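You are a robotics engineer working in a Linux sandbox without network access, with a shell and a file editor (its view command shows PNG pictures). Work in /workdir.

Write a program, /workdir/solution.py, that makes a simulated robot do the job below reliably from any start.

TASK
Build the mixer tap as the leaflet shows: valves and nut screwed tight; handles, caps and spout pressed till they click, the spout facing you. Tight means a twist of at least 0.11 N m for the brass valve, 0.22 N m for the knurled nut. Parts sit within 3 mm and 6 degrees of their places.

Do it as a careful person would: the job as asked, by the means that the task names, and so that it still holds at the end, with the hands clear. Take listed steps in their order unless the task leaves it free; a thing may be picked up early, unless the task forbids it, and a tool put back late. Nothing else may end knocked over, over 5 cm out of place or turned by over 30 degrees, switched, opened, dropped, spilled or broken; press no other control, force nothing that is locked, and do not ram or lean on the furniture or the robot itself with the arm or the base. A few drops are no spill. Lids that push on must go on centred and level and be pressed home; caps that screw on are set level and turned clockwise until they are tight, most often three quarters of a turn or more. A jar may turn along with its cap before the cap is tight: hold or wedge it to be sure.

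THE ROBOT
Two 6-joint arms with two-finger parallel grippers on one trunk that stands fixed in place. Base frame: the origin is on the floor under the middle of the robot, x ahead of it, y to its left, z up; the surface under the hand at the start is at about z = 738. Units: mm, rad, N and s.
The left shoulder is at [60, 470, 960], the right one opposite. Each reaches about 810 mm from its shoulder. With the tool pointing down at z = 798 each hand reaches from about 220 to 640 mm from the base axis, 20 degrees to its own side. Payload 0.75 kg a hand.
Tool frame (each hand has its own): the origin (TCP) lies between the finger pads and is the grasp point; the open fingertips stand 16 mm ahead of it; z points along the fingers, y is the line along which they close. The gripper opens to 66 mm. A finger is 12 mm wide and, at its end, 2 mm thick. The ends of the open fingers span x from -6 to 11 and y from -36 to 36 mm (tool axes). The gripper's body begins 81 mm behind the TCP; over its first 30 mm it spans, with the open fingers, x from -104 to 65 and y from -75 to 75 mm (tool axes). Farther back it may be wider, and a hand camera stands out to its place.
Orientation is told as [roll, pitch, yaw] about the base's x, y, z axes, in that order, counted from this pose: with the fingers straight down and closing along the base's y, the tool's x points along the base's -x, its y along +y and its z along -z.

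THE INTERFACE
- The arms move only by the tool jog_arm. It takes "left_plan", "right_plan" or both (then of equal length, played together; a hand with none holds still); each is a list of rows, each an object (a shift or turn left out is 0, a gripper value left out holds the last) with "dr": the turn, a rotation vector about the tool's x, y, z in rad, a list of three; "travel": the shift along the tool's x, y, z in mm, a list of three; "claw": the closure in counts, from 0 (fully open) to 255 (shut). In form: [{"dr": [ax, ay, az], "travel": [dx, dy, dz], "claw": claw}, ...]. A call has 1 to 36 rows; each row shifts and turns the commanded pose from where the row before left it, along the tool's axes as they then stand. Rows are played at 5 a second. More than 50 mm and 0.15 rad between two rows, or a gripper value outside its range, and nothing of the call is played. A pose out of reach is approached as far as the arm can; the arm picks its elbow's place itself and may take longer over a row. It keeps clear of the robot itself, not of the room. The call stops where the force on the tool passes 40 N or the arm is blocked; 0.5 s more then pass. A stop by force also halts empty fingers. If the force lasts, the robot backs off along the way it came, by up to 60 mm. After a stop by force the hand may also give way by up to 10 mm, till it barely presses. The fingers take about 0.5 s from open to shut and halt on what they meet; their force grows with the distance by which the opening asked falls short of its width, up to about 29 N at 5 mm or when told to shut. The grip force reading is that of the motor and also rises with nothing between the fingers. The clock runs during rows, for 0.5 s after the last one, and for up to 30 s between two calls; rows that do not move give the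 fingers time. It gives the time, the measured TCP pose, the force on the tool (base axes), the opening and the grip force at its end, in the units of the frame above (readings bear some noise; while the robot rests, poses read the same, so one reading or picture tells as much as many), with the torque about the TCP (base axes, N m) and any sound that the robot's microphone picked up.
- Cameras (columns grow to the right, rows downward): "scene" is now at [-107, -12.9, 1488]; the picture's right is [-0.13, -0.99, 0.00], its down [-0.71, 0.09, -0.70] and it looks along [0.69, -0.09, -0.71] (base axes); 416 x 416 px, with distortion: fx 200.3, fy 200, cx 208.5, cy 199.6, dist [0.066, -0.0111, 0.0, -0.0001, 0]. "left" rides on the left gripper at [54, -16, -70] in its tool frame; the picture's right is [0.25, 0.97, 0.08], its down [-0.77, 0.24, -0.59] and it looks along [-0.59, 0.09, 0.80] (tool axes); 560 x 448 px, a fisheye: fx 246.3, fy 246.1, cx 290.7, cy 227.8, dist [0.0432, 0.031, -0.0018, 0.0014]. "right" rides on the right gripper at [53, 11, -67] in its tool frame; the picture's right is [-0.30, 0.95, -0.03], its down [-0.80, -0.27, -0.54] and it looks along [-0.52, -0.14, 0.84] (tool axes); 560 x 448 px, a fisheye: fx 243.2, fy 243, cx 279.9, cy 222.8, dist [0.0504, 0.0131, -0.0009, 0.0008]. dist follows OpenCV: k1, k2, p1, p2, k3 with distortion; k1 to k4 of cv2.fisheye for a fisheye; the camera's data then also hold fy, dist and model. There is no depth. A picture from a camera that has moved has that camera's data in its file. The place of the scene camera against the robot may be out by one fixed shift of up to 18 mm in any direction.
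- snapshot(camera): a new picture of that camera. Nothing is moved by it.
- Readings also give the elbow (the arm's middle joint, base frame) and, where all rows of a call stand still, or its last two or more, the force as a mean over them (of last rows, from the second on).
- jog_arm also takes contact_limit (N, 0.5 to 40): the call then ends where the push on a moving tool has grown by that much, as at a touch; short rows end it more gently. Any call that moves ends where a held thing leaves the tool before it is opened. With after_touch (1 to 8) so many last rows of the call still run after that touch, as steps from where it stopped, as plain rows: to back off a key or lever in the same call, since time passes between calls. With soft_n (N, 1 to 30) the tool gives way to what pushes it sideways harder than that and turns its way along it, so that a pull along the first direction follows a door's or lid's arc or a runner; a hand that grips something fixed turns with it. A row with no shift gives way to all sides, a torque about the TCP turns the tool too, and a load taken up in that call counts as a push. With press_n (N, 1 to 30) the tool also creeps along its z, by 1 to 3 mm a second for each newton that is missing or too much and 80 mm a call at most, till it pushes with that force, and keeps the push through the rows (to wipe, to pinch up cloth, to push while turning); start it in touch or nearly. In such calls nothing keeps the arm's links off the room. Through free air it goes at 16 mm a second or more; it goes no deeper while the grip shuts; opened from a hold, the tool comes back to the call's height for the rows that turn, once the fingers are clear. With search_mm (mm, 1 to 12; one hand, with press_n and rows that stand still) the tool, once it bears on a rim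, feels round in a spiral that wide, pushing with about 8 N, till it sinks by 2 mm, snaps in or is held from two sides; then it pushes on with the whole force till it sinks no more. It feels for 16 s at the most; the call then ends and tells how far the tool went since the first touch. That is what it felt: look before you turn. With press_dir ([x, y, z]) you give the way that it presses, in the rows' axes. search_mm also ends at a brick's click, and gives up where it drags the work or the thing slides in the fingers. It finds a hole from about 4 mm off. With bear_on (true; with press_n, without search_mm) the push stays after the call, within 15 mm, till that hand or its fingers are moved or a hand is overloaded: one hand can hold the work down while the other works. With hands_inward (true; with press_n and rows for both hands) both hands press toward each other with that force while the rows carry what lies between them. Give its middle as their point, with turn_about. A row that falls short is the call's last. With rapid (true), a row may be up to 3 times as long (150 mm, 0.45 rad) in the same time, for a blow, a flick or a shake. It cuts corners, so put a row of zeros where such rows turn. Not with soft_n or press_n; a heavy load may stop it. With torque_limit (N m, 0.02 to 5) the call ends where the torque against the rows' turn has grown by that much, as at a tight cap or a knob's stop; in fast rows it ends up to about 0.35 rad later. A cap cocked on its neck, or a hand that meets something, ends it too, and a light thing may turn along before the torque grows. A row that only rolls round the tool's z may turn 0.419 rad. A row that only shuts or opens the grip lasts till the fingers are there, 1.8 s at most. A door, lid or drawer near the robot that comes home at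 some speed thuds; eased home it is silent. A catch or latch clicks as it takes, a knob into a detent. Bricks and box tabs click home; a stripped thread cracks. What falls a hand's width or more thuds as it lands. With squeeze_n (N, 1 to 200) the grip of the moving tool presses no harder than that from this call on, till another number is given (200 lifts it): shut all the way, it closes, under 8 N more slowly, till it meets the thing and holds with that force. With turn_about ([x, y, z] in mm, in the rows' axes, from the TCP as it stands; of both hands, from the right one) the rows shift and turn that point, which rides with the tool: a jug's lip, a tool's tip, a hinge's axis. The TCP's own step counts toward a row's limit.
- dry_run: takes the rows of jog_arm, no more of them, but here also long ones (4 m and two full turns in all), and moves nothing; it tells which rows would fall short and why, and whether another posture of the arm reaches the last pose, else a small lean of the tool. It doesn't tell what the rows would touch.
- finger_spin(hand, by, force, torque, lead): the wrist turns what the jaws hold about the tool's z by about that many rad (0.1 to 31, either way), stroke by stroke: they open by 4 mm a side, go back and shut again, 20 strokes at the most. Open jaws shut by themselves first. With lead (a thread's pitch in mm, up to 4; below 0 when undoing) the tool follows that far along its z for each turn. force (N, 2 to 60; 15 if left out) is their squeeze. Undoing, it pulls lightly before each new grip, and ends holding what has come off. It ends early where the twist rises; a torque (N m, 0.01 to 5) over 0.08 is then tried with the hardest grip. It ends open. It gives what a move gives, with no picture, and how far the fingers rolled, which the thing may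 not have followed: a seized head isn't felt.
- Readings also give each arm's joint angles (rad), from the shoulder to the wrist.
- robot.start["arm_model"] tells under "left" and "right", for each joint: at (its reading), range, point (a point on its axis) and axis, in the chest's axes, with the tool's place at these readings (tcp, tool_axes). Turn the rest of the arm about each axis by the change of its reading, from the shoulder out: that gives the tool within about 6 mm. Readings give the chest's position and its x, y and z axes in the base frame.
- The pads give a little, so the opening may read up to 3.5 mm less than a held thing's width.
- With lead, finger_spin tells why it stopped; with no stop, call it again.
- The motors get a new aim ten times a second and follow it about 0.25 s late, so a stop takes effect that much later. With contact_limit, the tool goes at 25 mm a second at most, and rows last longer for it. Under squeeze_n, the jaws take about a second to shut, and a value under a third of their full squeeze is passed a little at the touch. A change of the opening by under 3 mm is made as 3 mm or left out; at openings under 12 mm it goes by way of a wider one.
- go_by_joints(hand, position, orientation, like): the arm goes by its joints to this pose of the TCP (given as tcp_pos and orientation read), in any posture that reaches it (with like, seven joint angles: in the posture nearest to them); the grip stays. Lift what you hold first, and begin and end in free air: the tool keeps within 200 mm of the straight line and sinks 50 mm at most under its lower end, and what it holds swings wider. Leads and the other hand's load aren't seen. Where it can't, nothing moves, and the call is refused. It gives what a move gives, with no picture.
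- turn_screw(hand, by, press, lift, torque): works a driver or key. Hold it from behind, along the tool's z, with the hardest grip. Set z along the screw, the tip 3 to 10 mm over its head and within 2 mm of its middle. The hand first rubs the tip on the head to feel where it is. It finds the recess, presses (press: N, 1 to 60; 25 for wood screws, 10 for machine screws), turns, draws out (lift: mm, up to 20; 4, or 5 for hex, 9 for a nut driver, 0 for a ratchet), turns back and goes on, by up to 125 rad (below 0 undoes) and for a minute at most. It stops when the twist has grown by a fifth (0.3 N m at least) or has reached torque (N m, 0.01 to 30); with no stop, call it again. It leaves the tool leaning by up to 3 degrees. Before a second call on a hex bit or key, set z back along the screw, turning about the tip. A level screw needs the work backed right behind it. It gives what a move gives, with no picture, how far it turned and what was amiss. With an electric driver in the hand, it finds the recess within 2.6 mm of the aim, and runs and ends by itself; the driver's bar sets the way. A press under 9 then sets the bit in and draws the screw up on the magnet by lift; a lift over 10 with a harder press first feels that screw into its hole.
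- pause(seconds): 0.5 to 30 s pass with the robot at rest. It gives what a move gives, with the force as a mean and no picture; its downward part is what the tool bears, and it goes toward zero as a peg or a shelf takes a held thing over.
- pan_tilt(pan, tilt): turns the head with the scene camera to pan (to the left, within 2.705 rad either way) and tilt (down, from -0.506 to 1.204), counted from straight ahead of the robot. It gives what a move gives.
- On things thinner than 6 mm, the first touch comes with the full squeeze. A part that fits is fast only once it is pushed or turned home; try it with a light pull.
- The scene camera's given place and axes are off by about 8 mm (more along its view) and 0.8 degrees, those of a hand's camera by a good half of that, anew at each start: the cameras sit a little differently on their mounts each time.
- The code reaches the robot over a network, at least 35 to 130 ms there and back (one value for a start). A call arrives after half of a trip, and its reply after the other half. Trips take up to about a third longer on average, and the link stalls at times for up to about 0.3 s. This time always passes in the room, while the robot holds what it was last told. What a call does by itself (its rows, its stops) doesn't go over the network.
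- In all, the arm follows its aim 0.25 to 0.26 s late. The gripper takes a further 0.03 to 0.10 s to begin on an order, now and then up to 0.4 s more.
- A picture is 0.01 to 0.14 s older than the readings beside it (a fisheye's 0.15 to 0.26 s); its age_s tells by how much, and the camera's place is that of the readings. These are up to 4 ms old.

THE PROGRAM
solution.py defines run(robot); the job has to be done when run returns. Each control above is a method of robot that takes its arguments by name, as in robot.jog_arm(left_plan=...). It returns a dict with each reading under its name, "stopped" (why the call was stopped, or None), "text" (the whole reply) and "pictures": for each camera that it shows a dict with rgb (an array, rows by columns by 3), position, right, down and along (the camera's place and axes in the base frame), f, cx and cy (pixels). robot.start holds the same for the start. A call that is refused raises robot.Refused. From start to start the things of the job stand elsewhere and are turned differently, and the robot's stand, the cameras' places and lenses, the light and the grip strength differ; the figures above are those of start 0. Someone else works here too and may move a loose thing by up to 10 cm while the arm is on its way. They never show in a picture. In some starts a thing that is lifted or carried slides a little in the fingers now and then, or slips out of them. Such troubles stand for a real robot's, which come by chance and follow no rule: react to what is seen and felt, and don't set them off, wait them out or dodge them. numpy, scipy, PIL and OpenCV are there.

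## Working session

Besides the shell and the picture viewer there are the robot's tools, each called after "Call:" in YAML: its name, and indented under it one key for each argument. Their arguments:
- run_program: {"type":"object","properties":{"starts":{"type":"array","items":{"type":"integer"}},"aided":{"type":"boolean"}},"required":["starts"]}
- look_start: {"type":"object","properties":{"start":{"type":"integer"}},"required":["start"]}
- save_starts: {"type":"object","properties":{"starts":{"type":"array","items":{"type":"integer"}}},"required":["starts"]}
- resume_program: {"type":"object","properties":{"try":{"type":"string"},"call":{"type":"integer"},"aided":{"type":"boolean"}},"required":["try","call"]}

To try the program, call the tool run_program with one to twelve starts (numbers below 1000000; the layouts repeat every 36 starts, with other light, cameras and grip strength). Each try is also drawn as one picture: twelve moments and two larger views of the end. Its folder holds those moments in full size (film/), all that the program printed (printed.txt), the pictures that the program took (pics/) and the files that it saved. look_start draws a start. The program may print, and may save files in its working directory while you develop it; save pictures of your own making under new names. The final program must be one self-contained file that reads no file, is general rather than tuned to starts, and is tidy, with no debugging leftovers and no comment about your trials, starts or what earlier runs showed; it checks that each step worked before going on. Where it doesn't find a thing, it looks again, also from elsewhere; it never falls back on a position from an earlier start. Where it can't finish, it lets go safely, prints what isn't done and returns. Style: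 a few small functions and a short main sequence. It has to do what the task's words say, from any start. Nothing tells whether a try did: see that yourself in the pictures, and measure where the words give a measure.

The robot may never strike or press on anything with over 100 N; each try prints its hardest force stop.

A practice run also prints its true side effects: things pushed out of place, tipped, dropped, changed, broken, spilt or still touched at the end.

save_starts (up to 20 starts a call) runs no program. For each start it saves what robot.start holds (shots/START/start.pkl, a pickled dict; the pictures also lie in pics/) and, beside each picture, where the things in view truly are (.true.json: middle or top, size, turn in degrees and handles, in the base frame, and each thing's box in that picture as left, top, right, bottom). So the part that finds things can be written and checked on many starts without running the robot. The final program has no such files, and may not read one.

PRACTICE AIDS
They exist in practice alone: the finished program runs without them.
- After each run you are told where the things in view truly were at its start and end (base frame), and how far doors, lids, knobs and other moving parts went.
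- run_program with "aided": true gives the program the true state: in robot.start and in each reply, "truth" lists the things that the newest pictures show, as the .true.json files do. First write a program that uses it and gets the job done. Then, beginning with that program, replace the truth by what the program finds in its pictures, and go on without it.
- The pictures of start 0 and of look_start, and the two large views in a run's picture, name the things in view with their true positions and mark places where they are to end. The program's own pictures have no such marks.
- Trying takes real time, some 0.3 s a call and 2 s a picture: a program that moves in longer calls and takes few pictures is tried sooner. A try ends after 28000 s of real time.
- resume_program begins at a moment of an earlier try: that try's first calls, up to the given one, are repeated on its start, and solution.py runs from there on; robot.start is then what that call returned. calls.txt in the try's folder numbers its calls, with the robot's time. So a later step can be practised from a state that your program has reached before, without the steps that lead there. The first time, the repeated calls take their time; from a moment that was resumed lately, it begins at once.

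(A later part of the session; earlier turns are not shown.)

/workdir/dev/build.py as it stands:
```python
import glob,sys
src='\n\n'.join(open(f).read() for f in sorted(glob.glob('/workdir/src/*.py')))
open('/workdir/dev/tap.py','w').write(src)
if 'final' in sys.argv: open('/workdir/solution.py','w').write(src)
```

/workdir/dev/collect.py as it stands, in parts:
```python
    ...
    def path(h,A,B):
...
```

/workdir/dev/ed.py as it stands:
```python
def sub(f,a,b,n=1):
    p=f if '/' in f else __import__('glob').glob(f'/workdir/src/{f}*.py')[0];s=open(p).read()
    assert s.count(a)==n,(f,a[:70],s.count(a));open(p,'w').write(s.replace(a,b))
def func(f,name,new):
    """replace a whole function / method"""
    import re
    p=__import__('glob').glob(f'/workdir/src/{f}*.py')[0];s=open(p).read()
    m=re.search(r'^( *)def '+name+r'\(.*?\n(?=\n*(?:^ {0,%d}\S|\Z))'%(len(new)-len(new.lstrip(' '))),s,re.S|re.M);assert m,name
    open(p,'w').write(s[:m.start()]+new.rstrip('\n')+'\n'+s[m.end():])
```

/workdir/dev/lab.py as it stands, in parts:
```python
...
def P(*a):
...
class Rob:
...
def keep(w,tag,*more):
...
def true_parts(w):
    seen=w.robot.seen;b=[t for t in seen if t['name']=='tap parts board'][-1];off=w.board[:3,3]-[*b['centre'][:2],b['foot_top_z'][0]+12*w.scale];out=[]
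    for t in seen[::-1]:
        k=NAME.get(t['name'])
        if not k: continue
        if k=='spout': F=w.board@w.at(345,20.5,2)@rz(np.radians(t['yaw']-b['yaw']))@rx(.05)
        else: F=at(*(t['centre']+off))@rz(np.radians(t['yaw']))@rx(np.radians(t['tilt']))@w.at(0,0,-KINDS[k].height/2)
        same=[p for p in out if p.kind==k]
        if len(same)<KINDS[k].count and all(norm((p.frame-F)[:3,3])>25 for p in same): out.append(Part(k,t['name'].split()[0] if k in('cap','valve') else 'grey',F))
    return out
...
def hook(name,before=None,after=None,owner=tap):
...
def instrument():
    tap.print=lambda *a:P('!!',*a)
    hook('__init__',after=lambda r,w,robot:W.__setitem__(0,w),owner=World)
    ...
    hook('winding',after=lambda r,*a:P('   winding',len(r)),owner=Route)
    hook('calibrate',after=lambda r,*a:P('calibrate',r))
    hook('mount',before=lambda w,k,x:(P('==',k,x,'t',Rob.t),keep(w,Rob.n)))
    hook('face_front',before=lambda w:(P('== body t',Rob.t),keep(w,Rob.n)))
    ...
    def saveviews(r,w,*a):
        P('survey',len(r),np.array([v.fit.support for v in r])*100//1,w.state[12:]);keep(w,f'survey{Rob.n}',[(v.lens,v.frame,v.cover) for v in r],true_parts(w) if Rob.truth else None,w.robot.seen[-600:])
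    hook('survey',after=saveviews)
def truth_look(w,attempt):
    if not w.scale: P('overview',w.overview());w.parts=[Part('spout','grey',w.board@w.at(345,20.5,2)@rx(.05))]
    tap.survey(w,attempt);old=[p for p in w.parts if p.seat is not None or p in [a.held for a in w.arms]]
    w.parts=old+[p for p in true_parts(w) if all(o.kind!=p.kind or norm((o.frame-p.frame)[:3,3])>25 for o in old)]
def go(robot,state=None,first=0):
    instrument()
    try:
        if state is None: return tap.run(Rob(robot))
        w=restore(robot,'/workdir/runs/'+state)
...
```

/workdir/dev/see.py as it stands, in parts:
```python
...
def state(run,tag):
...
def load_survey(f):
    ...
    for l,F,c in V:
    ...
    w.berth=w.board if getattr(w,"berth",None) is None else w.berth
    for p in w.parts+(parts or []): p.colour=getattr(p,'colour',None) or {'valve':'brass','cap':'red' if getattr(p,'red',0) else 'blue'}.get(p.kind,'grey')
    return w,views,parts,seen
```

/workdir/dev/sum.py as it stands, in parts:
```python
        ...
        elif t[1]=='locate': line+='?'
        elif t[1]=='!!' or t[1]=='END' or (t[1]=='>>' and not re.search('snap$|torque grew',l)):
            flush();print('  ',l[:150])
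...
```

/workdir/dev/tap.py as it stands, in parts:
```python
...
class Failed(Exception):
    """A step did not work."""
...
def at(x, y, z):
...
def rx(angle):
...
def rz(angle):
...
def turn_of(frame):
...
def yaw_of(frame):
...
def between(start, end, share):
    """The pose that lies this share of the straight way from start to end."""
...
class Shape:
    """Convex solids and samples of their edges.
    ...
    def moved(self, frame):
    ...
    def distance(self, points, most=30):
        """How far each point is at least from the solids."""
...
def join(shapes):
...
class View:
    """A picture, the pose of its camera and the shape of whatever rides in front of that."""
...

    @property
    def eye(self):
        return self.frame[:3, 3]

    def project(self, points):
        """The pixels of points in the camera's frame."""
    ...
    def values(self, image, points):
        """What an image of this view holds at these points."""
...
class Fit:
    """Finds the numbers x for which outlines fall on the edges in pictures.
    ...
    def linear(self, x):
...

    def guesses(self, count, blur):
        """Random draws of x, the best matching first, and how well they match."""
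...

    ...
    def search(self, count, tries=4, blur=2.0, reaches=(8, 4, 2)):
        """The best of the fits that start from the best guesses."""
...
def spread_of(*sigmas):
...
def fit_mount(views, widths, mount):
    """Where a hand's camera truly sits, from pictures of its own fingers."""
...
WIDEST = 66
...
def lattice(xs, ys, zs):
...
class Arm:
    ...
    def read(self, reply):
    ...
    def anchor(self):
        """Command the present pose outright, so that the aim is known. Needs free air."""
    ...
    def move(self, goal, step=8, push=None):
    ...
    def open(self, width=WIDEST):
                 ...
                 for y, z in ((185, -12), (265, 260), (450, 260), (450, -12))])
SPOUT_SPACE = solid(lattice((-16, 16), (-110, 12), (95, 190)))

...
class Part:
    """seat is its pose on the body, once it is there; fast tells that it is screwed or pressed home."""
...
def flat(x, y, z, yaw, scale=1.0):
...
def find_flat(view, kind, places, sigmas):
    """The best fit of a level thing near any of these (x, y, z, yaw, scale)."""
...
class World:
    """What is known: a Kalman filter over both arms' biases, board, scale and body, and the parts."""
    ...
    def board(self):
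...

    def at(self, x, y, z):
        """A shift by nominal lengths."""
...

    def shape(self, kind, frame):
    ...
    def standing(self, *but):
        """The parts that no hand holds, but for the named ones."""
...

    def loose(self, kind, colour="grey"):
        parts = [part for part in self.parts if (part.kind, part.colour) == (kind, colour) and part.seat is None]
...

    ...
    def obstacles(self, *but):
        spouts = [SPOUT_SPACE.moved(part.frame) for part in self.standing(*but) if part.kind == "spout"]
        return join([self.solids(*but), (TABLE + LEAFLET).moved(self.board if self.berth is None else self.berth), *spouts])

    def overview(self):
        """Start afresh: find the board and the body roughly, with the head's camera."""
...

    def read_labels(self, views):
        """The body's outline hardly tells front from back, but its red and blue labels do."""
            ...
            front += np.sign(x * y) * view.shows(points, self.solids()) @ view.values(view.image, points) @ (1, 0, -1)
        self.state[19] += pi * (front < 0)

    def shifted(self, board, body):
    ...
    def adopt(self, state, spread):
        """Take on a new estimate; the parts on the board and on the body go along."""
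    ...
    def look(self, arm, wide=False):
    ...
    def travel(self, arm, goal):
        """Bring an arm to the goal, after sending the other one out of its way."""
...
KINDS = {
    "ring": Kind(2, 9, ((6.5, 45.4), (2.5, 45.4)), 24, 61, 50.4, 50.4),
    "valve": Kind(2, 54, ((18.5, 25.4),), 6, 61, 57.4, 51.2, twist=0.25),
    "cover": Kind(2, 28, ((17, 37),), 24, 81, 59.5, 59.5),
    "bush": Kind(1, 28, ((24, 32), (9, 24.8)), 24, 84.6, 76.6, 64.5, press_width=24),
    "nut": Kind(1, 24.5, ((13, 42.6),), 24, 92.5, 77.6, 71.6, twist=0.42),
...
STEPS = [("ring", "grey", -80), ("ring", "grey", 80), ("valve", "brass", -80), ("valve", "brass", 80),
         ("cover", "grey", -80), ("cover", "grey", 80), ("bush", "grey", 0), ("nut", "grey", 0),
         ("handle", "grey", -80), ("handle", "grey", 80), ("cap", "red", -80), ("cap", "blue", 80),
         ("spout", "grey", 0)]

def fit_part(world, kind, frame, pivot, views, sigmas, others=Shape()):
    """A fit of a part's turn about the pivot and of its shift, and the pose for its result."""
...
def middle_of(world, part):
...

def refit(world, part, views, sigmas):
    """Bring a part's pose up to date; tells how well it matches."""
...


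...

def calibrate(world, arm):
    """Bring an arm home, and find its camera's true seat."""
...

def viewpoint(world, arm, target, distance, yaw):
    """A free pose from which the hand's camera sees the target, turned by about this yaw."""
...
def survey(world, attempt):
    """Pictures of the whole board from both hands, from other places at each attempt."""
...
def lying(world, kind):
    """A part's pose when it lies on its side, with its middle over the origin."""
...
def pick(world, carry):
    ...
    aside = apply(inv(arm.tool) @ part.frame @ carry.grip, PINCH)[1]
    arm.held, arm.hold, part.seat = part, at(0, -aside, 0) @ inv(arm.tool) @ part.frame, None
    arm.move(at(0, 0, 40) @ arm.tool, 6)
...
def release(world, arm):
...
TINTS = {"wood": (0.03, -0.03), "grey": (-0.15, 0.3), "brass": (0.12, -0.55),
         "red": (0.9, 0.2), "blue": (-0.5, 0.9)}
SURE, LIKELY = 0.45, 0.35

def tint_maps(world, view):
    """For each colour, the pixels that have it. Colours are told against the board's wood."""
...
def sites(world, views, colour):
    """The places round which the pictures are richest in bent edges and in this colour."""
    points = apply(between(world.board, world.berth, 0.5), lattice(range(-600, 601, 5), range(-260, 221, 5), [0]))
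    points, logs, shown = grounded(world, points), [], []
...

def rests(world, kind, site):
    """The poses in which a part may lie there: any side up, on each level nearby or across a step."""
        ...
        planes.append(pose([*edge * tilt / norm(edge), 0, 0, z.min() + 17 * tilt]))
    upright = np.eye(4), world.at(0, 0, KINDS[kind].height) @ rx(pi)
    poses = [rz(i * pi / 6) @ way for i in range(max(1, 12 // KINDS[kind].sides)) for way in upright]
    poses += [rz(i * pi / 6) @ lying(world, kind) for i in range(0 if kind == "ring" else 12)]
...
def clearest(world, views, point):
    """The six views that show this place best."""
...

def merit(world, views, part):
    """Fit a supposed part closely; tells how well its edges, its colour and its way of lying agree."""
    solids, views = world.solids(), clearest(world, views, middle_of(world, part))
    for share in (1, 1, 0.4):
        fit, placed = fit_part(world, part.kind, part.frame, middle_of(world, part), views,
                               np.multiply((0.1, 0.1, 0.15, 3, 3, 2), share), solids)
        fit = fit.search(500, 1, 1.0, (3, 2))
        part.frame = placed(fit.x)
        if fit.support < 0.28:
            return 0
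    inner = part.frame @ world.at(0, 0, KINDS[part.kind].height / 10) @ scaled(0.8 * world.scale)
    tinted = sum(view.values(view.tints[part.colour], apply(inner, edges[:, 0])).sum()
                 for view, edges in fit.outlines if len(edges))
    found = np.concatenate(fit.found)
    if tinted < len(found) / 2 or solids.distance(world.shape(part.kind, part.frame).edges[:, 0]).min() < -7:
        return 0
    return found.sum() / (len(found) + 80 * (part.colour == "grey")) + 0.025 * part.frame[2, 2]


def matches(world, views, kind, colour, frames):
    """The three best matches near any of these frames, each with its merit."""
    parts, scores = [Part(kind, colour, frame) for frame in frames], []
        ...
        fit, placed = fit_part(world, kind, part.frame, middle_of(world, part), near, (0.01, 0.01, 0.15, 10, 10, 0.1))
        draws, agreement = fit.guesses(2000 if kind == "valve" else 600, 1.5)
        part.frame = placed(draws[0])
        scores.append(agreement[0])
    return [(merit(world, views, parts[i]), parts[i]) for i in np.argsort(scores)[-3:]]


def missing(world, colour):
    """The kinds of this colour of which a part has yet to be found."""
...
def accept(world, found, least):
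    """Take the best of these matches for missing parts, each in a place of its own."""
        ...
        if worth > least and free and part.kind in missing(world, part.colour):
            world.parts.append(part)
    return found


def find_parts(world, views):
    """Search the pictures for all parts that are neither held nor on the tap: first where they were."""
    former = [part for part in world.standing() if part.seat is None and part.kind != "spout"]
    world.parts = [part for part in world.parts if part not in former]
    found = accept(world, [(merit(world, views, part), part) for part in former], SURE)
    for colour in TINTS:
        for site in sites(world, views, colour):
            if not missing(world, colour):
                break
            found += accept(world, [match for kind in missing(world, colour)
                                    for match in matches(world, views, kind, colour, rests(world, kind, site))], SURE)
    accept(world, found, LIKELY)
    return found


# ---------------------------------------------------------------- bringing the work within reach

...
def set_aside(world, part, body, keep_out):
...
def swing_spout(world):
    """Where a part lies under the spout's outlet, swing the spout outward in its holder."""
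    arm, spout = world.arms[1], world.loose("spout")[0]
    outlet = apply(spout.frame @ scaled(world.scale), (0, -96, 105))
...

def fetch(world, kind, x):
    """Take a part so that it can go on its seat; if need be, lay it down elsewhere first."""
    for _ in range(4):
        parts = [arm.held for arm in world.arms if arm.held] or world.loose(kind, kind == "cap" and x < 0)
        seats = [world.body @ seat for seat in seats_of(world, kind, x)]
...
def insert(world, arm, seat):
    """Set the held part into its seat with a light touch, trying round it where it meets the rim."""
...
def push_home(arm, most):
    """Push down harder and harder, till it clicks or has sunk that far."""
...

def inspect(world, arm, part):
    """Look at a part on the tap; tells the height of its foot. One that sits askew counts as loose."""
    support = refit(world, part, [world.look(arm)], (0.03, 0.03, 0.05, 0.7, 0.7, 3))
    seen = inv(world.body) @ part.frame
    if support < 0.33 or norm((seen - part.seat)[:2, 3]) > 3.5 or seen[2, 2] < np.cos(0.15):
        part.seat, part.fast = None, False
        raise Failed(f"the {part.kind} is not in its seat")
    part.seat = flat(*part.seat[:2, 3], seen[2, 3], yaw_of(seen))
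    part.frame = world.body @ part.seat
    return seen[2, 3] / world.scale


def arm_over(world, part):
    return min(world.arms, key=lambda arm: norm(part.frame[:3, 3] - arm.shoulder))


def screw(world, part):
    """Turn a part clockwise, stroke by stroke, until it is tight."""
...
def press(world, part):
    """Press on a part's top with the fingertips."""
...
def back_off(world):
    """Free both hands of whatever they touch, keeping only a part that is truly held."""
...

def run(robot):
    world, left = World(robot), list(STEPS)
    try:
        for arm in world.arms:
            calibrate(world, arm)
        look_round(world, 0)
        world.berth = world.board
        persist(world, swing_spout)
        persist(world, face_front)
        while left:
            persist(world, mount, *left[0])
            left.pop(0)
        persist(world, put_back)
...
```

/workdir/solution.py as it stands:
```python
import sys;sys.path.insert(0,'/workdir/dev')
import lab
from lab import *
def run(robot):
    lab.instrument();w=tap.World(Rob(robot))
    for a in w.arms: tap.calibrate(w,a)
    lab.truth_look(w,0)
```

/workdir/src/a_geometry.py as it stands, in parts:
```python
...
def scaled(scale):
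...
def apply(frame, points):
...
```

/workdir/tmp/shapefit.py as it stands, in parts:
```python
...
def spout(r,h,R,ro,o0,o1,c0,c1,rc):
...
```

View /workdir/tmp/m.png

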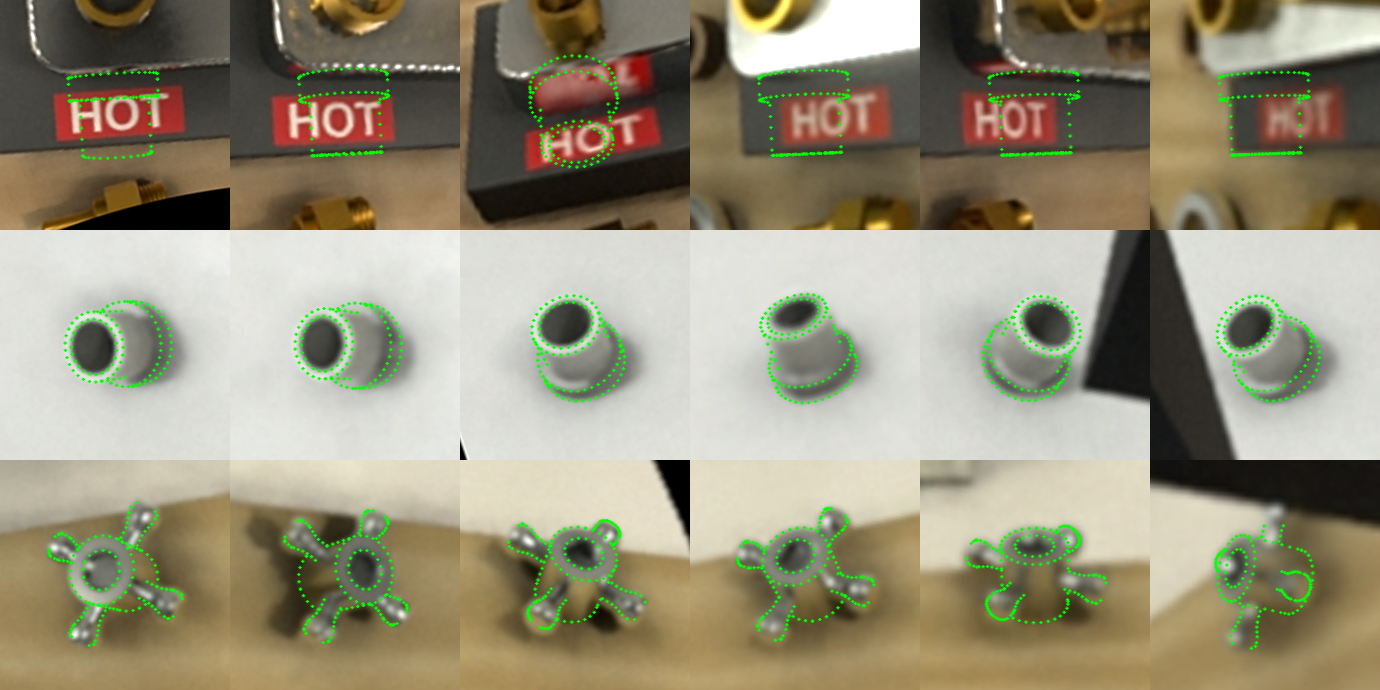

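```bash
cd /workdir && export OMP_NUM_THREADS=1 OPENBLAS_NUM_THREADS=1 && python - <<'E'
import sys;sys.path.insert(0,'dev')
from ed import *
func('g2','merit','''def merit(world, views, part):
    """Fit a supposed part closely; tells how well its edges, its colour and its way of lying agree."""
    solids, views = world.solids(), clearest(world, views, middle_of(world, part))
    for share in (1, 1, 0.4):
        fit, placed = fit_part(world, part.kind, part.frame, middle_of(world, part), views,
                               np.multiply((0.1, 0.1, 0.15, 3, 3, 2), share), solids)
        fit = fit.thinned().search(500, 1, 1.0, (3, 2))
        part.frame = placed(fit.x)
        if fit.support < 0.28:
            return 0
    inner = part.frame @ world.at(0, 0, KINDS[part.kind].height / 10) @ scaled(0.8 * world.scale)
    tinted = sum(view.values(view.tints[part.colour], apply(inner, edges[:, 0])).sum()
                 for view, edges in fit.outlines if len(edges))
    found = np.concatenate(fit.found)
    if tinted < len(found) / 2 or solids.distance(world.shape(part.kind, part.frame).edges[:, 0]).min() < -7:
        return 0
    on_body = middle_of(world, part)[2] > world.board[2, 3] + 29
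    return found.sum() / (len(found) + 50 * (part.colour == "grey")) + 0.02 * part.frame[2, 2] - 0.07 * on_body
''')
sub('c','''    def guesses(self, count, blur):''','''    def thinned(self):
        """The same fit, with just one of the samples that fall on each spot of a picture."""
        outlines = list(self.outlines)
        for i, view, pixels, _, _ in self.linear(self.mean):
            outlines[i] = view, outlines[i][1][np.unique(pixels // 3 @ (1, 1000), return_index=True)[1]]
        return Fit(outlines, self.frames, self.mean, self.spread)

    def guesses(self, count, blur):''')
sub('g2','draws, agreement = fit.guesses(','draws, agreement = fit.thinned().guesses(')
sub('/workdir/dev/det.py','d>5 ','d>7 ')
E
python dev/build.py; cd dev; ls ../tmp/sv/*_70.pkl ../tmp/sv_old/*.pkl | xargs -P2 -n5 python det.py 2>&1 | cut -c1-190 | tail -32
```

```text
68_70 21 s min 0.48han 0.49cov | margins 0.08:han0.50>hant179 0.08:han0.48>hant179 0.09:cov0.49>covt176 
74_70 18 s min 0.49han 0.50cov | margins 0.05:han0.49>hant178 0.09:han0.50>hant178 0.14:cov0.50>covt167 
80_70 17 s min 0.50han 0.50cov | margins 0.08:han0.50>hant179 0.09:han0.51>hant176 0.12:rin0.70>rint179 
89_70 18 s min 0.53han 0.53han | margins 0.10:han0.53>hant179 0.11:han0.53>hant174 0.11:rin0.62>rint177 
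92_70 28 s min 0.45han 0.51cov | margins 0.06:han0.45>hant178 0.06:han0.53>hant179 0.10:cov0.51>covt177 
101_70 26 s min 0.54cov 0.54han | margins 0.08:han0.54>hant178 0.10:cov0.54>covt178 0.12:han0.54>hant180 
45_70 22 s min 0.45cov 0.47han | margins 0.07:han0.47>hant176 0.08:cov0.45>bust25 0.09:han0.50>hant175 
52_70 32 s min 0.43bus 0.49han | margins 0.08:han0.56>hant179 0.09:bus0.43>bust11 0.10:cov0.59>covt177 
59_70 20 s min 0.46han 0.51val | margins 0.09:han0.46>hant177 0.11:cov0.52>covt178 0.12:han0.53>hant175 
64_70 29 s min 0.39bus 0.50val | margins 0.06:bus0.39>bust15 0.10:cov0.51>covt177 0.10:han0.53>hant176 
old/14_54 14 s min 0.51han 0.53cov | margins 0.08:han0.51>hant179 0.10:han0.55>hant177 0.13:rin0.63>rint178 
old/16_54 30 s min 0.37bus 0.44han | margins 0.02:bus0.37>bust11 0.05:han0.44>hant179 0.11:rin0.60>rint178 
old/21_54 13 s min 0.45han 0.46han | margins 0.07:cov0.51>covt178 0.08:han0.46>hant172 0.08:han0.45>hant179 
old/23_54 12 s min 0.48han 0.52cov | margins 0.09:cov0.52>covt177 0.10:han0.57>hant175 0.11:cov0.55>covt176 
old/25_54 15 s min 0.48han 0.52bus | margins 0.10:han0.52>hant178 0.10:han0.48>hant176 0.12:cov0.54>covt177 
old/28_54 15 s min 0.46han 0.50val | margins 0.05:han0.46>hant178 0.08:han0.56>hant178 0.09:rin0.64>rint177 
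old/32_54 15 s min 0.47nut 0.48han | margins 0.10:han0.48>hant180 0.11:han0.56>hant179 0.11:cov0.54>covt176 
old/38_54 28 s min 0.41cov 0.43han | margins 0.08:rin0.51>rint179 0.08:han0.43>hant175 0.09:han0.44>hant177 
old/42_54 14 s min 0.52han 0.54han | margins 0.06:han0.52>hant168 0.09:han0.54>hant176 0.10:cov0.55>covt177 
old/44_54 18 s min 0.44cov 0.46cov | margins 0.08:han0.53>hant179 0.10:han0.49>hant175 0.12:rin0.65>rint178 
old/47_54 23 s min 0.43han 0.52bus | margins 0.08:han0.52>hant178 0.11:rin0.67>rint179 0.13:han0.43>hant162 
old/48_54 13 s min 0.46han 0.48val | margins 0.06:han0.46>hant177 0.09:han0.50>hant176 0.10:cov0.50>covt177 
old/49_54 23 s min 0.45han 0.48bus | margins 0.08:han0.51>hant177 0.09:han0.45>hant177 0.10:cov0.50>covt176 
old/51_54 15 s min 0.50cov 0.50han | margins 0.07:han0.56>hant176 0.09:cov0.50>covt177 0.10:rin0.65>rint179 
old/53_54 14 s min 0.50han 0.55han | margins 0.07:han0.55>hant179 0.09:han0.50>hant177 0.11:rin0.69>rint178 
old/54_54 16 s min 0.47nut 0.48han | margins 0.08:han0.57>hant177 0.09:han0.48>hant179 0.10:rin0.56>rint180 
old/56_54 13 s min 0.46han 0.51nut | margins 0.06:han0.46>hant177 0.11:han0.54>hant178 0.11:cov0.54>covt177 
old/63_54 14 s min 0.47han 0.50val | margins 0.07:han0.47>hant176 0.10:han0.56>hant174 0.11:rin0.65>rint178 
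old/65_54 30 s min 0.39cov 0.42han | margins 0.06:han0.51>hant180 0.06:han0.42>hant180 0.09:cov0.39>covt7 
old/9_54 14 s min 0.45han 0.54cov | margins 0.09:han0.54>hant179 0.09:rin0.66>rint177 0.09:han0.45>hant175 
```

```bash
cd /workdir && export OMP_NUM_THREADS=1 OPENBLAS_NUM_THREADS=1 && python - <<'E'
import sys;sys.path.insert(0,'dev')
from ed import *
sub('g2','SURE, LIKELY = 0.45, 0.35','SURE, LIKELY = 0.44, 0.31')
sub('g2','''    return [(merit(world, views, parts[i]), parts[i]) for i in np.argsort(scores)[-3:]]
''','''    found = [(merit(world, views, parts[i]), parts[i]) for i in np.argsort(scores)[-3:]]
    reverse = Part(kind, colour, max(found, key=lambda match: match[0])[1].frame @ upended(world, kind))
    return found + [(merit(world, views, reverse), reverse)]
''')
sub('g2','"""The three best matches near','"""The best matches near')
sub('g2','''    upright = np.eye(4), world.at(0, 0, KINDS[kind].height) @ rx(pi)
''','''    upright = np.eye(4), upended(world, kind)
''')
sub('g2','def rests(world','''def upended(world, kind):
    return world.at(0, 0, KINDS[kind].height) @ rx(pi)


def rests(world''')
sub('g2','''            world.parts.append(part)
''','''            part.seat = seat_of(world, part)
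            world.parts.append(part)
''')
open('src/g2_search.py','a').write('''

def find_spout(world, views, spout):
    """The spout stands in its holder or on the tap, turned any way, or else it lies somewhere."""
    def match(frames, sigmas, count):
        guesses = []
        for frame in frames:
            middle = apply(frame, (0, -30, 110))
            fit, placed = fit_part(world, "spout", frame, middle, clearest(world, views, middle)[:4], sigmas)
            draws, agreement = fit.guesses(count, 2.0)
            guesses.append((agreement[0], Part("spout", "grey", placed(draws[0]))))
        best = [part for _, part in sorted(guesses, key=lambda guess: -guess[0])[:6]]
        return [(refit(world, part, clearest(world, views, middle_of(world, part)), (0.03, 0.03, 0.05, 3, 3, 3)), part)
                for part in best]

    turns = [rz(i * pi / 12) for i in range(24)]
    stands = world.board @ world.at(*HOLDER), world.body @ world.at(0, 0, KINDS["spout"].rest)
    found = match([spout.frame] + [stand @ turn for stand, turn in product(stands, turns)], (0.04, 0.04, 0.08, 4, 4, 1), 2000)
    accept(world, found, SURE)
    if "spout" in missing(world, "grey"):
        spots = apply(world.board, lattice(range(-440, 441, 80), range(-160, 161, 80), [0]))
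        found += match([at(*spot) @ turn @ lying(world, "spout") @ side
                        for spot, turn, side in product(spots, turns, turns[::12])], (0.06, 0.06, 0.08, 28, 28, 6), 3000)
        accept(world, found, LIKELY)


def look_round(world, attempt=0):
    """Find the board, the body and all loose parts afresh."""
    views = survey(world, attempt) if world.parts else []
    if len(views) < 20:
        world.park()
        world.overview(attempt)
        views = survey(world, attempt)
    if len(views) < 13:
        raise Failed("the board and the body are not in sight")
    for view in views:
        view.tints = tint_maps(world, view)
    find_parts(world, views)
''')
func('g2','find_parts','''def find_parts(world, views):
    """Search the pictures for all parts that are neither held nor on the tap: first where they were."""
    former = [part for part in world.standing() if part.seat is None]
    world.parts = [part for part in world.parts if part not in former]
    if "spout" in missing(world, "chrome"):
        find_spout(world, views, [part.frame for part in former if part.kind == "spout"])
    found = accept(world, [(merit(world, views, part), part) for part in former if part.kind != "spout"], SURE)
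    for colour in TINTS:
        for site in sites(world, views, colour):
            if not missing(world, colour):
                break
            found += accept(world, [match for kind in missing(world, colour)
                                    for match in matches(world, views, kind, colour, rests(world, kind, site))], SURE)
    accept(world, found, LIKELY)
    return found
''')
sub('g2','def find_spout(world, views, spout)','def find_spout(world, views, former)')
sub('g2','match([spout.frame] + [','match(former + [')
sub('g2','Part("spout", "grey"','Part("spout", "chrome"')
sub('g2','"spout" in missing(world, "grey")','missing(world, "chrome")')
sub('g2','"spout" in missing(world, "chrome")','missing(world, "chrome")')
sub('f','("spout", "grey", 0)','("spout", "chrome", 0)')
sub('e','def loose(self, kind, colour="grey")','def loose(self, kind, colour)')
sub('h','world.loose("spout")','world.loose("spout", "chrome")')
sub('g2','between(world.board, world.berth, 0.5)','between(world.board, world.table, 0.5)')
sub('e','''    def at(self, x, y, z):''','''    @property
    def table(self):
        return self.board if self.berth is None else self.berth

    def at(self, x, y, z):''')
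sub('e','.moved(self.board if self.berth is None else self.berth)','.moved(self.table)')
sub('e','SPOUT_SPACE =','HOLDER = (345, 20.5, 2)\nSPOUT_SPACE =')
func('e','overview','''    def overview(self, attempt):
        """Start afresh: find the board and the body roughly, with the head's camera."""
        if attempt:
            self.robot.pan_tilt(pan=0.25 * np.sin(2.4 * attempt), tilt=0.85)
        view = View(self.robot.snapshot(camera="scene")["pictures"]["scene"])
        places = [(x, y, 750, -pi / 2, 0.96) for x in (380, 480, 580) for y in range(-360, 361, 120)]
        board = find_flat(view, "board", places, (40, 50, 3, 0.1, 0.025))
        x, y, z, _, scale = board.x
        body = find_flat(view, "body", [(x, y, z, i * pi / 12, scale) for i in range(24)],
                         (60, 90, 0.1, 0.1, 0.001))
        if min(board.support, body.support) < 0.4:
            raise Failed("the board and the body are not in sight")
        bias = [0.018, 0.008, 0.008, 0.045, 0.035, 0.055]
        spread = spread_of(bias, bias, 20, 18, 8, 0.02, 0.025, 20, 18, 0.03)
        spread[[12, 13, 17, 18], [17, 18, 12, 13]] = 380, 310, 380, 310
        self.adopt(np.r_[self.state[:12], board.x, body.x[:2], body.x[3]], spread)
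        self.read_labels([view])
        # Till it has been looked for, the spout counts as standing in its holder, to keep the arms off it.
        self.parts = self.parts or [Part("spout", "chrome", self.board @ self.at(*HOLDER))]
''')
sub('e','''        self.state[19] += pi * (front < 0)
''','''        self.adopt(self.state + np.eye(20)[19] * pi * (front < 0), self.spread)
''')
open('src/e_world.py','a').write('''
    def park(self):
        for arm in sorted(self.arms, key=lambda arm: norm((arm.tool - arm.home)[:3, 3])):
            self.travel(arm, arm.home)
''')
sub('f','''def refit(world, part''','''def seat_of(world, part):
    """The part's pose on the body if it sits in one of its seats, else None."""
    seen = inv(world.body) @ part.frame
    x, y, z = seen[:3, 3] / world.scale
    for kind, _, place in STEPS:
        if kind == part.kind and np.hypot(x - place, y) < 3.5 and z < KINDS[kind].rest + 4 and seen[2, 2] > np.cos(0.15):
            return flat(place * world.scale, 0, seen[2, 3], yaw_of(seen))
    return None


def refit(world, part''')
func('f','calibrate','''def calibrate(arm):
    """Bring an arm home, and find its camera's true seat."""
    arm.anchor()
    for turn in (0, 0.5, -0.5):
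        arm.move(arm.home @ rz(turn), 35)
        views, widths = [], []
        for width in (20, 50, WIDEST):
            arm.open(width)
            views.append(arm.view())
            widths.append(arm.width)
        mount, support = fit_mount(views, widths, arm.mount)
        if support > 0.65:
            arm.mount = mount
            return
    raise Failed(f"the {arm.side} camera does not show its fingers")
''')
sub('i','def fetch(world, kind, x)','def fetch(world, kind, colour, x)')
sub('i','world.loose(kind, kind == "cap" and x < 0)','world.loose(kind, colour)')
func('i','inspect','''def inspect(world, arm, part):
    """Look at a part on the tap, in doubt from more sides; tells the height of its foot."""
    views, seat = [], part.seat
    for yaw in (None, -1, 1):
        tool = yaw and viewpoint(world, arm, apply(world.body @ seat, (0, 0, KINDS[part.kind].height)), 50, yaw)
        if tool is not None:
            world.travel(arm, tool)
        views.append(world.look(arm))
        part.frame = world.body @ seat
        if refit(world, part, views, (0.03, 0.03, 0.05, 0.7, 0.7, 3)) > 0.33 and seat_of(world, part) is not None:
            part.seat = seat_of(world, part)
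            part.frame = world.body @ part.seat
            return part.seat[2, 3] / world.scale
    part.seat = None
    raise Failed(f"the {part.kind} is not in its seat")
''')
func('i','mount','''def mount(world, name, colour, x):
    """One step of the leaflet: put the part on, make it fast and check it."""
    kind = KINDS[name]
    part = next((part for part in world.parts
                 if part.kind == name and part.seat is not None and abs(part.seat[0, 3] - x) < 20), None)
    if part and name == "spout" and not part.fast:
        part.seat = part = None
    if part is None:
        arm, seat = fetch(world, name, colour, x)
        part = arm.held
        insert(world, arm, seat)
        if kind.clicks:
            push_home(arm, 8)
        release(world, arm)
        part.seat, part.fast = seat, kind.clicks and arm.clicked
        inspect(world, arm, part)
    if not part.fast and (kind.twist or kind.press_width):
        level = inspect(world, screw(world, part) if kind.twist else press(world, part), part)
        part.fast &= level < kind.level + 3
    if not part.fast and (kind.clicks or kind.rest > kind.level):
        raise Failed(f"the {name} is not home")
''')
sub('g1','arm.held, arm.hold, part.seat = part, at(0, -aside, 0) @ inv(arm.tool) @ part.frame, None','''arm.held, arm.hold = part, at(0, -aside, 0) @ inv(arm.tool) @ part.frame
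    part.seat, part.fast = None, False''')
func('i','persist','''def unload(world, *but):
    """Lay down what the hands hold, but for the named kinds."""
    for arm in world.arms:
        if arm.held and arm.held.kind not in but:
            set_aside(world, arm.held, world.body, Shape())


def tried(world, job, *details):
    """Whether a job worked."""
    try:
        job(world, *details)
    except (Failed, world.robot.Refused) as trouble:
        print(f"Trouble: {trouble}.")
        return False
    return True


def persist(world, job, *details):
    """Do a job; where it fails, free the hands, look round afresh and try again. Tells whether it got done."""
    for attempt in range(1, 8):
        if tried(world, job, *details):
            return True
        tried(world, back_off)
        if not tried(world, unload, "spout"):
            tried(world, back_off)
        tried(world, look_round, attempt)
    return False


def prepare(world):
    """Find everything, and note where the board lies."""
    for arm in world.arms:
        calibrate(arm)
    for attempt in range(4):
        if tried(world, look_round, attempt) and len(world.parts) == len(STEPS):
            world.berth = world.board
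            return
        back_off(world)
    raise Failed("not all parts are in sight")
''')
func('i','run','''def run(robot):
    world, left = World(robot), list(STEPS)
    if tried(world, prepare):
        if persist(world, swing_spout) and persist(world, face_front):
            while left and persist(world, mount, *left[0]):
                left.pop(0)
        persist(world, unload)
        persist(world, put_back)
    tried(world, World.park)
    if left:
        print("Not mounted:", ", ".join(name for name, _, _ in left))
''')
L='/workdir/dev/lab.py'
sub(L,"hook('calibrate',after=lambda r,*a:P('calibrate',r))","hook('fit_mount',after=lambda r,*a:P('calibrate',r[1]))")
sub(L,"lambda w,k,x:(P('=='","lambda w,k,c,x:(P('=='")
sub(L,"    hook('survey',after=saveviews)\n","""    hook('survey',after=saveviews)
    def found(r,w,V):
        M={id(p):m for m,p in r};T=true_parts(w) if Rob.truth else [];tl=lambda p:np.degrees(np.arccos(p.frame[2,2].clip(-1,1)))
        def one(p):
            t=min([t for t in T if t.kind==p.kind] or [p],key=lambda t:norm(middle_of(w,t)-middle_of(w,p)));d=norm(middle_of(w,t)-middle_of(w,p))
            return f'{p.kind[:3]}{M.get(id(p),0)*100:.0f}'+(f't{tl(p):.0f}' if tl(p)>5 else '')+('S' if p.seat is not None else '')+(f'(BAD d{d:.0f} t{tl(t):.0f})' if d>8 or abs(tl(t)-tl(p))>9 else '')
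        P('found',len(w.parts),*[one(p) for p in w.parts if id(p) in M or (p.kind=='spout' and p.seat is None)],'cpu',round(tap.find_parts.cpu));keep(w,Rob.n)
    hook('find_parts',after=found)
""")
sub(L,"else 'grey',F)","else 'chrome' if k=='spout' else 'grey',F)")
s=open(L).read();i=s.index('def truth_look');j=s.index('def go(');open(L,'w').write(s[:i]+s[j:])
sub('/workdir/dev/sum.py',"t[1]=='!!' or","t[1] in('!!','found') or")
sub('/workdir/dev/see.py',"p.colour=getattr(p,'colour',None) or","p.colour='chrome' if p.kind=='spout' else getattr(p,'colour',None) or")
E
cat > dev/stub_aided.py <<'E'
import sys;sys.path.insert(0,'/workdir/dev')
import lab
def run(robot): lab.go(robot)
E
python dev/build.py; cd dev; cat > ../tmp/t4.py <<'E'
import sys;sys.path.insert(0,'/workdir/dev')
from det import *
import tap
acc=tap.accept
def a2(w,found,least): print([(round(float(m),2),(inv(w.board)@p.frame)[:3,3].round().tolist(),np.degrees(turn_of(inv(w.board)@p.frame)).round().tolist()) for m,p in sorted(found,key=lambda f:-f[0])[::5]]);return acc(w,found,least)
tap.accept=a2
for f in sys.argv[1:]:
    w,V,parts,seen=load_survey(f);w.parts=[];t=time.time();find_spout(w,V,[]);print('   ',f,round(time.time()-t,1),w.scale*np.array(HOLDER))
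E
python ../tmp/t4.py ../tmp/sv/*_70.pkl
```

```text
[(0.59, [331.0, 20.0, 2.0], [3.0, 0.0, -0.0]), (0.34, [331.0, 19.0, 4.0], [2.0, -2.0, 99.0])]
    ../tmp/sv/101_70.pkl 2.6 [331.31  19.69   1.92]
[(0.55, [321.0, 20.0, 2.0], [3.0, -0.0, -0.0]), (0.33, [320.0, 19.0, 4.0], [2.0, 4.0, -125.0])]
    ../tmp/sv/45_70.pkl 2.6 [320.33  19.03   1.86]
[(0.53, [336.0, 20.0, 2.0], [3.0, -0.0, 0.0]), (0.31, [337.0, 21.0, 3.0], [2.0, 4.0, -147.0])]
    ../tmp/sv/52_70.pkl 2.9 [336.02  19.97   1.95]
[(0.51, [333.0, 20.0, 2.0], [3.0, 0.0, -0.0]), (0.18, [337.0, 17.0, 5.0], [-5.0, 2.0, -86.0])]
    ../tmp/sv/59_70.pkl 2.7 [333.18  19.8    1.93]
[(0.59, [326.0, 19.0, 1.0], [3.0, 0.0, 0.0]), (0.33, [326.0, 18.0, 4.0], [1.0, 1.0, -96.0])]
    ../tmp/sv/64_70.pkl 2.8 [325.68  19.35   1.89]
[(0.52, [341.0, 21.0, 2.0], [3.0, 0.0, 0.0]), (0.32, [341.0, 20.0, 2.0], [2.0, -2.0, 61.0])]
    ../tmp/sv/68_70.pkl 2.6 [340.93  20.26   1.98]
[(0.52, [319.0, 19.0, 2.0], [3.0, 0.0, -0.0]), (0.22, [321.0, 14.0, -0.0], [-1.0, -1.0, 73.0])]
    ../tmp/sv/74_70.pkl 2.8 [319.45  18.98   1.85]
[(0.52, [332.0, 20.0, 2.0], [3.0, 0.0, -0.0]), (0.28, [332.0, 19.0, 2.0], [2.0, -3.0, 149.0])]
    ../tmp/sv/80_70.pkl 2.8 [331.96  19.73   1.92]
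[(0.55, [321.0, 20.0, 2.0], [3.0, -0.0, -0.0]), (0.37, [320.0, 20.0, 2.0], [3.0, 2.0, -30.0])]
    ../tmp/sv/89_70.pkl 2.6 [320.42  19.04   1.86]
[(0.49, [332.0, 20.0, 2.0], [3.0, 0.0, 0.0]), (0.23, [330.0, 16.0, 4.0], [-5.0, 0.0, -123.0])]
    ../tmp/sv/92_70.pkl 2.7 [332.38  19.75   1.93]
```

```bash
cd /workdir && ls src dev && wc -l src/*.py && cat dev/stub_aided.py dev/build.py && cat dev/lab.py
```

```text
dev:
__pycache__
build.py
collect.py
ctl.py
det.py
ed.py
edge.py
geo.py
lab.py
lg.sh
plot.py
prep.py
see.py
shapes.py
stub_aided.py
stub_survey.py
sum.py
tap.py

src:
a_geometry.py
b_shapes.py
c_pictures.py
d_arm.py
e_world.py
f_finding.py
g1_handling.py
g2_search.py
h_body.py
i_assembly.py
   75 src/a_geometry.py
  183 src/b_shapes.py
  172 src/c_pictures.py
  252 src/d_arm.py
  200 src/e_world.py
  146 src/f_finding.py
  213 src/g1_handling.py
  174 src/g2_search.py
  187 src/h_body.py
  240 src/i_assembly.py
 1842 total
import sys;sys.path.insert(0,'/workdir/dev')
import lab
def run(robot): lab.go(robot)
import glob,sys
src='\n\n'.join(open(f).read() for f in sorted(glob.glob('/workdir/src/*.py')))
open('/workdir/dev/tap.py','w').write(src)
if 'final' in sys.argv: open('/workdir/solution.py','w').write(src)
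import sys,pickle,os,time,traceback
import tap
from tap import *
np.set_printoptions(precision=1,suppress=True,linewidth=190)
NAME={'trim ring':'ring','nylon bush':'bush','knurled nut':'nut','valve cover':'cover','red cap':'cap','blue cap':'cap','cross handle':'handle','brass valve':'valve','curved spout':'spout'}
OUT=None;W=[None]
def P(*a):
    global OUT
    if OUT is None: OUT=open('out.txt','w')
    print(f'[{Rob.n}]',*[round(float(x),2) if isinstance(x,(float,np.floating)) else x for x in a],file=OUT,flush=True)
class Rob:
    n=0;truth=[];last=None;t=0
    def __init__(s,robot,n=0): s.r=robot;s.start=robot.start;s.Refused=robot.Refused;Rob.n=n;Rob.truth=robot.start.get('truth',[]);s.seen=list(Rob.truth)
    def __getattr__(s,name):
        def call(**kw):
            r=getattr(s.r,name)(**kw);Rob.n+=1;Rob.last=r;Rob.t=r.get('t',Rob.t)
            if 'truth' in r: Rob.truth=r['truth'];s.seen+=r['truth']
            extra=[l for l in r['text'].split('\n') if not l.startswith(('t:','left_','right_','chest','head','left joints','right joints','stops so far','truth'))] if name!='snapshot' else []
            if extra: P('   >>',name,' / '.join(extra).split('; the commanded')[0][:230])
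            return r
        return call
def keep(w,tag,*more):
    r=w.robot;w.robot=None
    for a in w.arms: a.robot=None
    pickle.dump((Rob.n,w,*more),open(f'state_{tag}.pkl','wb'));w.robot=r
    for a in w.arms: a.robot=r
def restore(robot,path):
    n,w=pickle.load(open(path,'rb'))[:2];w.robot=Rob(robot,n);W[0]=w
    for a in w.arms: a.robot=w.robot
    return w
def true_parts(w):
    seen=w.robot.seen;b=[t for t in seen if t['name']=='tap parts board'][-1];off=w.board[:3,3]-[*b['centre'][:2],b['foot_top_z'][0]+12*w.scale];out=[]
    for t in seen[::-1]:
        k=NAME.get(t['name'])
        if not k: continue
        if k=='spout': F=w.board@w.at(345,20.5,2)@rz(np.radians(t['yaw']-b['yaw']))@rx(.05)
        else: F=at(*(t['centre']+off))@rz(np.radians(t['yaw']))@rx(np.radians(t['tilt']))@w.at(0,0,-KINDS[k].height/2)
        same=[p for p in out if p.kind==k]
        if len(same)<KINDS[k].count and all(norm((p.frame-F)[:3,3])>25 for p in same): out.append(Part(k,t['name'].split()[0] if k in('cap','valve') else 'chrome' if k=='spout' else 'grey',F))
    return out
def rel(name,near=None):
    """truth of a thing in the body's frame"""
    b=[t for t in Rob.truth if t['name']=='tap body']
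    if not b: return ''
    b=b[0];B=inv(at(*b['centre'][:2],b['foot_top_z'][0])@rz(np.radians(b['yaw'])));s=b['size'][0]/260
    L=[(apply(B,[*t['centre'][:2],t['foot_top_z'][0]])/s,t['yaw']-b['yaw'],t['tilt']) for t in Rob.truth if NAME.get(t['name'])==name]
    if near is not None: L=sorted(L,key=lambda l:norm(l[0][:2]-near[:2]))[:1]
    return 'T'+' '.join(f'{l[0]} y{l[1]:.0f} t{l[2]}' for l in L)
def show(M): return np.r_[M[:3,3],np.degrees(turn_of(M))]
def onbody(w,F):
    M=inv(w.body)@F;return f'{M[:3,3]/w.scale} y{np.degrees(yaw_of(M)):.0f} t{np.degrees(np.arccos(min(1,M[2,2]))):.1f}'
def where(w,p,F=None):
    F=p.frame if F is None else F;return f'{p.kind} {onbody(w,F)} '+rel(p.kind,(inv(w.body)@F)[:3,3])
def inhand(a): return where(W[0],a.held,a.tool@a.hold) if a.held else ''
def hook(name,before=None,after=None,owner=tap):
    f=getattr(owner,name)
    def g(*a,**k):
        if before: before(*a,**k)
        t=time.process_time();r=f(*a,**k);g.cpu=time.process_time()-t
        if after: after(r,*a,**k)
        return r
    setattr(owner,name,g)
def tb(): return [(t['centre'][:2],t['yaw'],t['tilt']) for t in Rob.truth if t['name'] in('tap body','tap parts board')]
def lean(M): return int(round(np.degrees(np.arccos(np.clip(-M[2,2],-1,1)))))
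def instrument():
    tap.print=lambda *a:P('!!',*a)
    hook('__init__',after=lambda r,w,robot:W.__setitem__(0,w),owner=World)
    hook('locate',after=lambda r,w,a,v,wide:r or P('   locate failed',v.fit.support,[(len(f),round(float(f.sum()/(len(f)+.01)),2)) for f in v.fit.found]),owner=World)
    hook('winding',after=lambda r,*a:P('   winding',len(r)),owner=Route)
    hook('fit_mount',after=lambda r,*a:P('calibrate',r[1]))
    hook('mount',before=lambda w,k,c,x:(P('==',k,x,'t',Rob.t),keep(w,Rob.n)))
    hook('face_front',before=lambda w:(P('== body t',Rob.t),keep(w,Rob.n)))
    est=lambda w:(w.state[17:19],np.degrees(wrap(w.state[19])),w.state[12:14],np.degrees(wrap(w.state[15])),tb())
    hook('plan_turn',before=lambda w,a:keep(w,Rob.n),after=lambda r,w,a:P('turn',np.degrees(a),'from',(inv(w.board)@w.body)[:2,3],'to',(inv(w.board)@r[0][-1])[:2,3],r[0][-1][:2,3],[p.kind for p in r[1]]))
    hook('slide_board',before=lambda w,g:P('slide by',(g-w.board)[:2,3],'to',g[:2,3]),after=lambda r,w,g:P('slid',*est(w)))
    hook('carry_body',after=lambda r,w,*a:P('carried',*est(w)))
    hook('follow',after=lambda r,a,path,push=None:push and push<0 and P('   pull',push,a.force,a.twist,a.width,(a.tool-a.forward(path[-1]))[:2,3],a.tool[2,3]),owner=Arm)
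    hook('relax',before=lambda a:norm(a.force)>18 and P('   relax from',a.force,a.twist,a.width),owner=Arm)
    hook('pick',before=lambda w,c:P('pick',c.arm.side,'cost',c.cost,'leans',lean(c.part.frame@c.grip),lean(c.frame@c.grip),where(w,c.part)),after=lambda r,w,c:P('   got',c.arm.width-c.width,show(c.grip@c.arm.hold)))
    hook('best_relay',after=lambda r,w,*a:P('relay to',onbody(w,r.frame),'cpu',tap.best_relay.cpu))
    hook('refit',after=lambda r,w,p,v,s:len(v)==1 and (P('   refit',r,where(w,p)),keep(w,Rob.n)))
    hook('refit_hold',after=lambda r,w,a,v,h:(P('   hold',r,v[-1].fit.support,a.hold[:3,3],inhand(a)),keep(w,Rob.n)))
    hook('lower',after=lambda r,a,g,s,e:P('   lower',r,'of',s,a.force,inhand(a)))
    hook('push_home',after=lambda r,a,m:P('   push',a.clicked,a.force,inhand(a)))
    hook('shut',after=lambda r,a:P('   shut',a.width,Rob.last[a.side+'_gripper_force'],a.force),owner=Arm)
    hook('inspect',after=lambda r,w,a,p:P('   level',r-KINDS[p.kind].level,p.fast))
    hook('roll',after=lambda r,a,ang,*x,**k:ang>0 and P('   roll',ang,a.angles[5],'tw',a.twist,a.width,a.force),owner=Arm)
    def saveviews(r,w,*a):
        P('survey',len(r),np.array([v.fit.support for v in r])*100//1,w.state[12:]);keep(w,f'survey{Rob.n}',[(v.lens,v.frame,v.cover) for v in r],true_parts(w) if Rob.truth else None,w.robot.seen[-600:])
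    hook('survey',after=saveviews)
    def found(r,w,V):
        M={id(p):m for m,p in r};T=true_parts(w) if Rob.truth else [];tl=lambda p:np.degrees(np.arccos(p.frame[2,2].clip(-1,1)))
        def one(p):
            t=min([t for t in T if t.kind==p.kind] or [p],key=lambda t:norm(middle_of(w,t)-middle_of(w,p)));d=norm(middle_of(w,t)-middle_of(w,p))
            return f'{p.kind[:3]}{M.get(id(p),0)*100:.0f}'+(f't{tl(p):.0f}' if tl(p)>5 else '')+('S' if p.seat is not None else '')+(f'(BAD d{d:.0f} t{tl(t):.0f})' if d>8 or abs(tl(t)-tl(p))>9 else '')
        P('found',len(w.parts),*[one(p) for p in w.parts if id(p) in M or (p.kind=='spout' and p.seat is None)],'cpu',round(tap.find_parts.cpu));keep(w,Rob.n)
    hook('find_parts',after=found)
def go(robot,state=None,first=0):
    instrument()
    try:
        if state is None: return tap.run(Rob(robot))
        w=restore(robot,'/workdir/runs/'+state)
        if first<0: tap.persist(w,tap.face_front)
        for s in STEPS[max(first,0):]: tap.persist(w,tap.mount,*s)
        tap.persist(w,tap.put_back)
        for a in w.arms: w.travel(a,a.home)
    except Exception: P('!! CRASH',traceback.format_exc())
    finally: P('END t',Rob.t,'cpu',time.process_time())
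```

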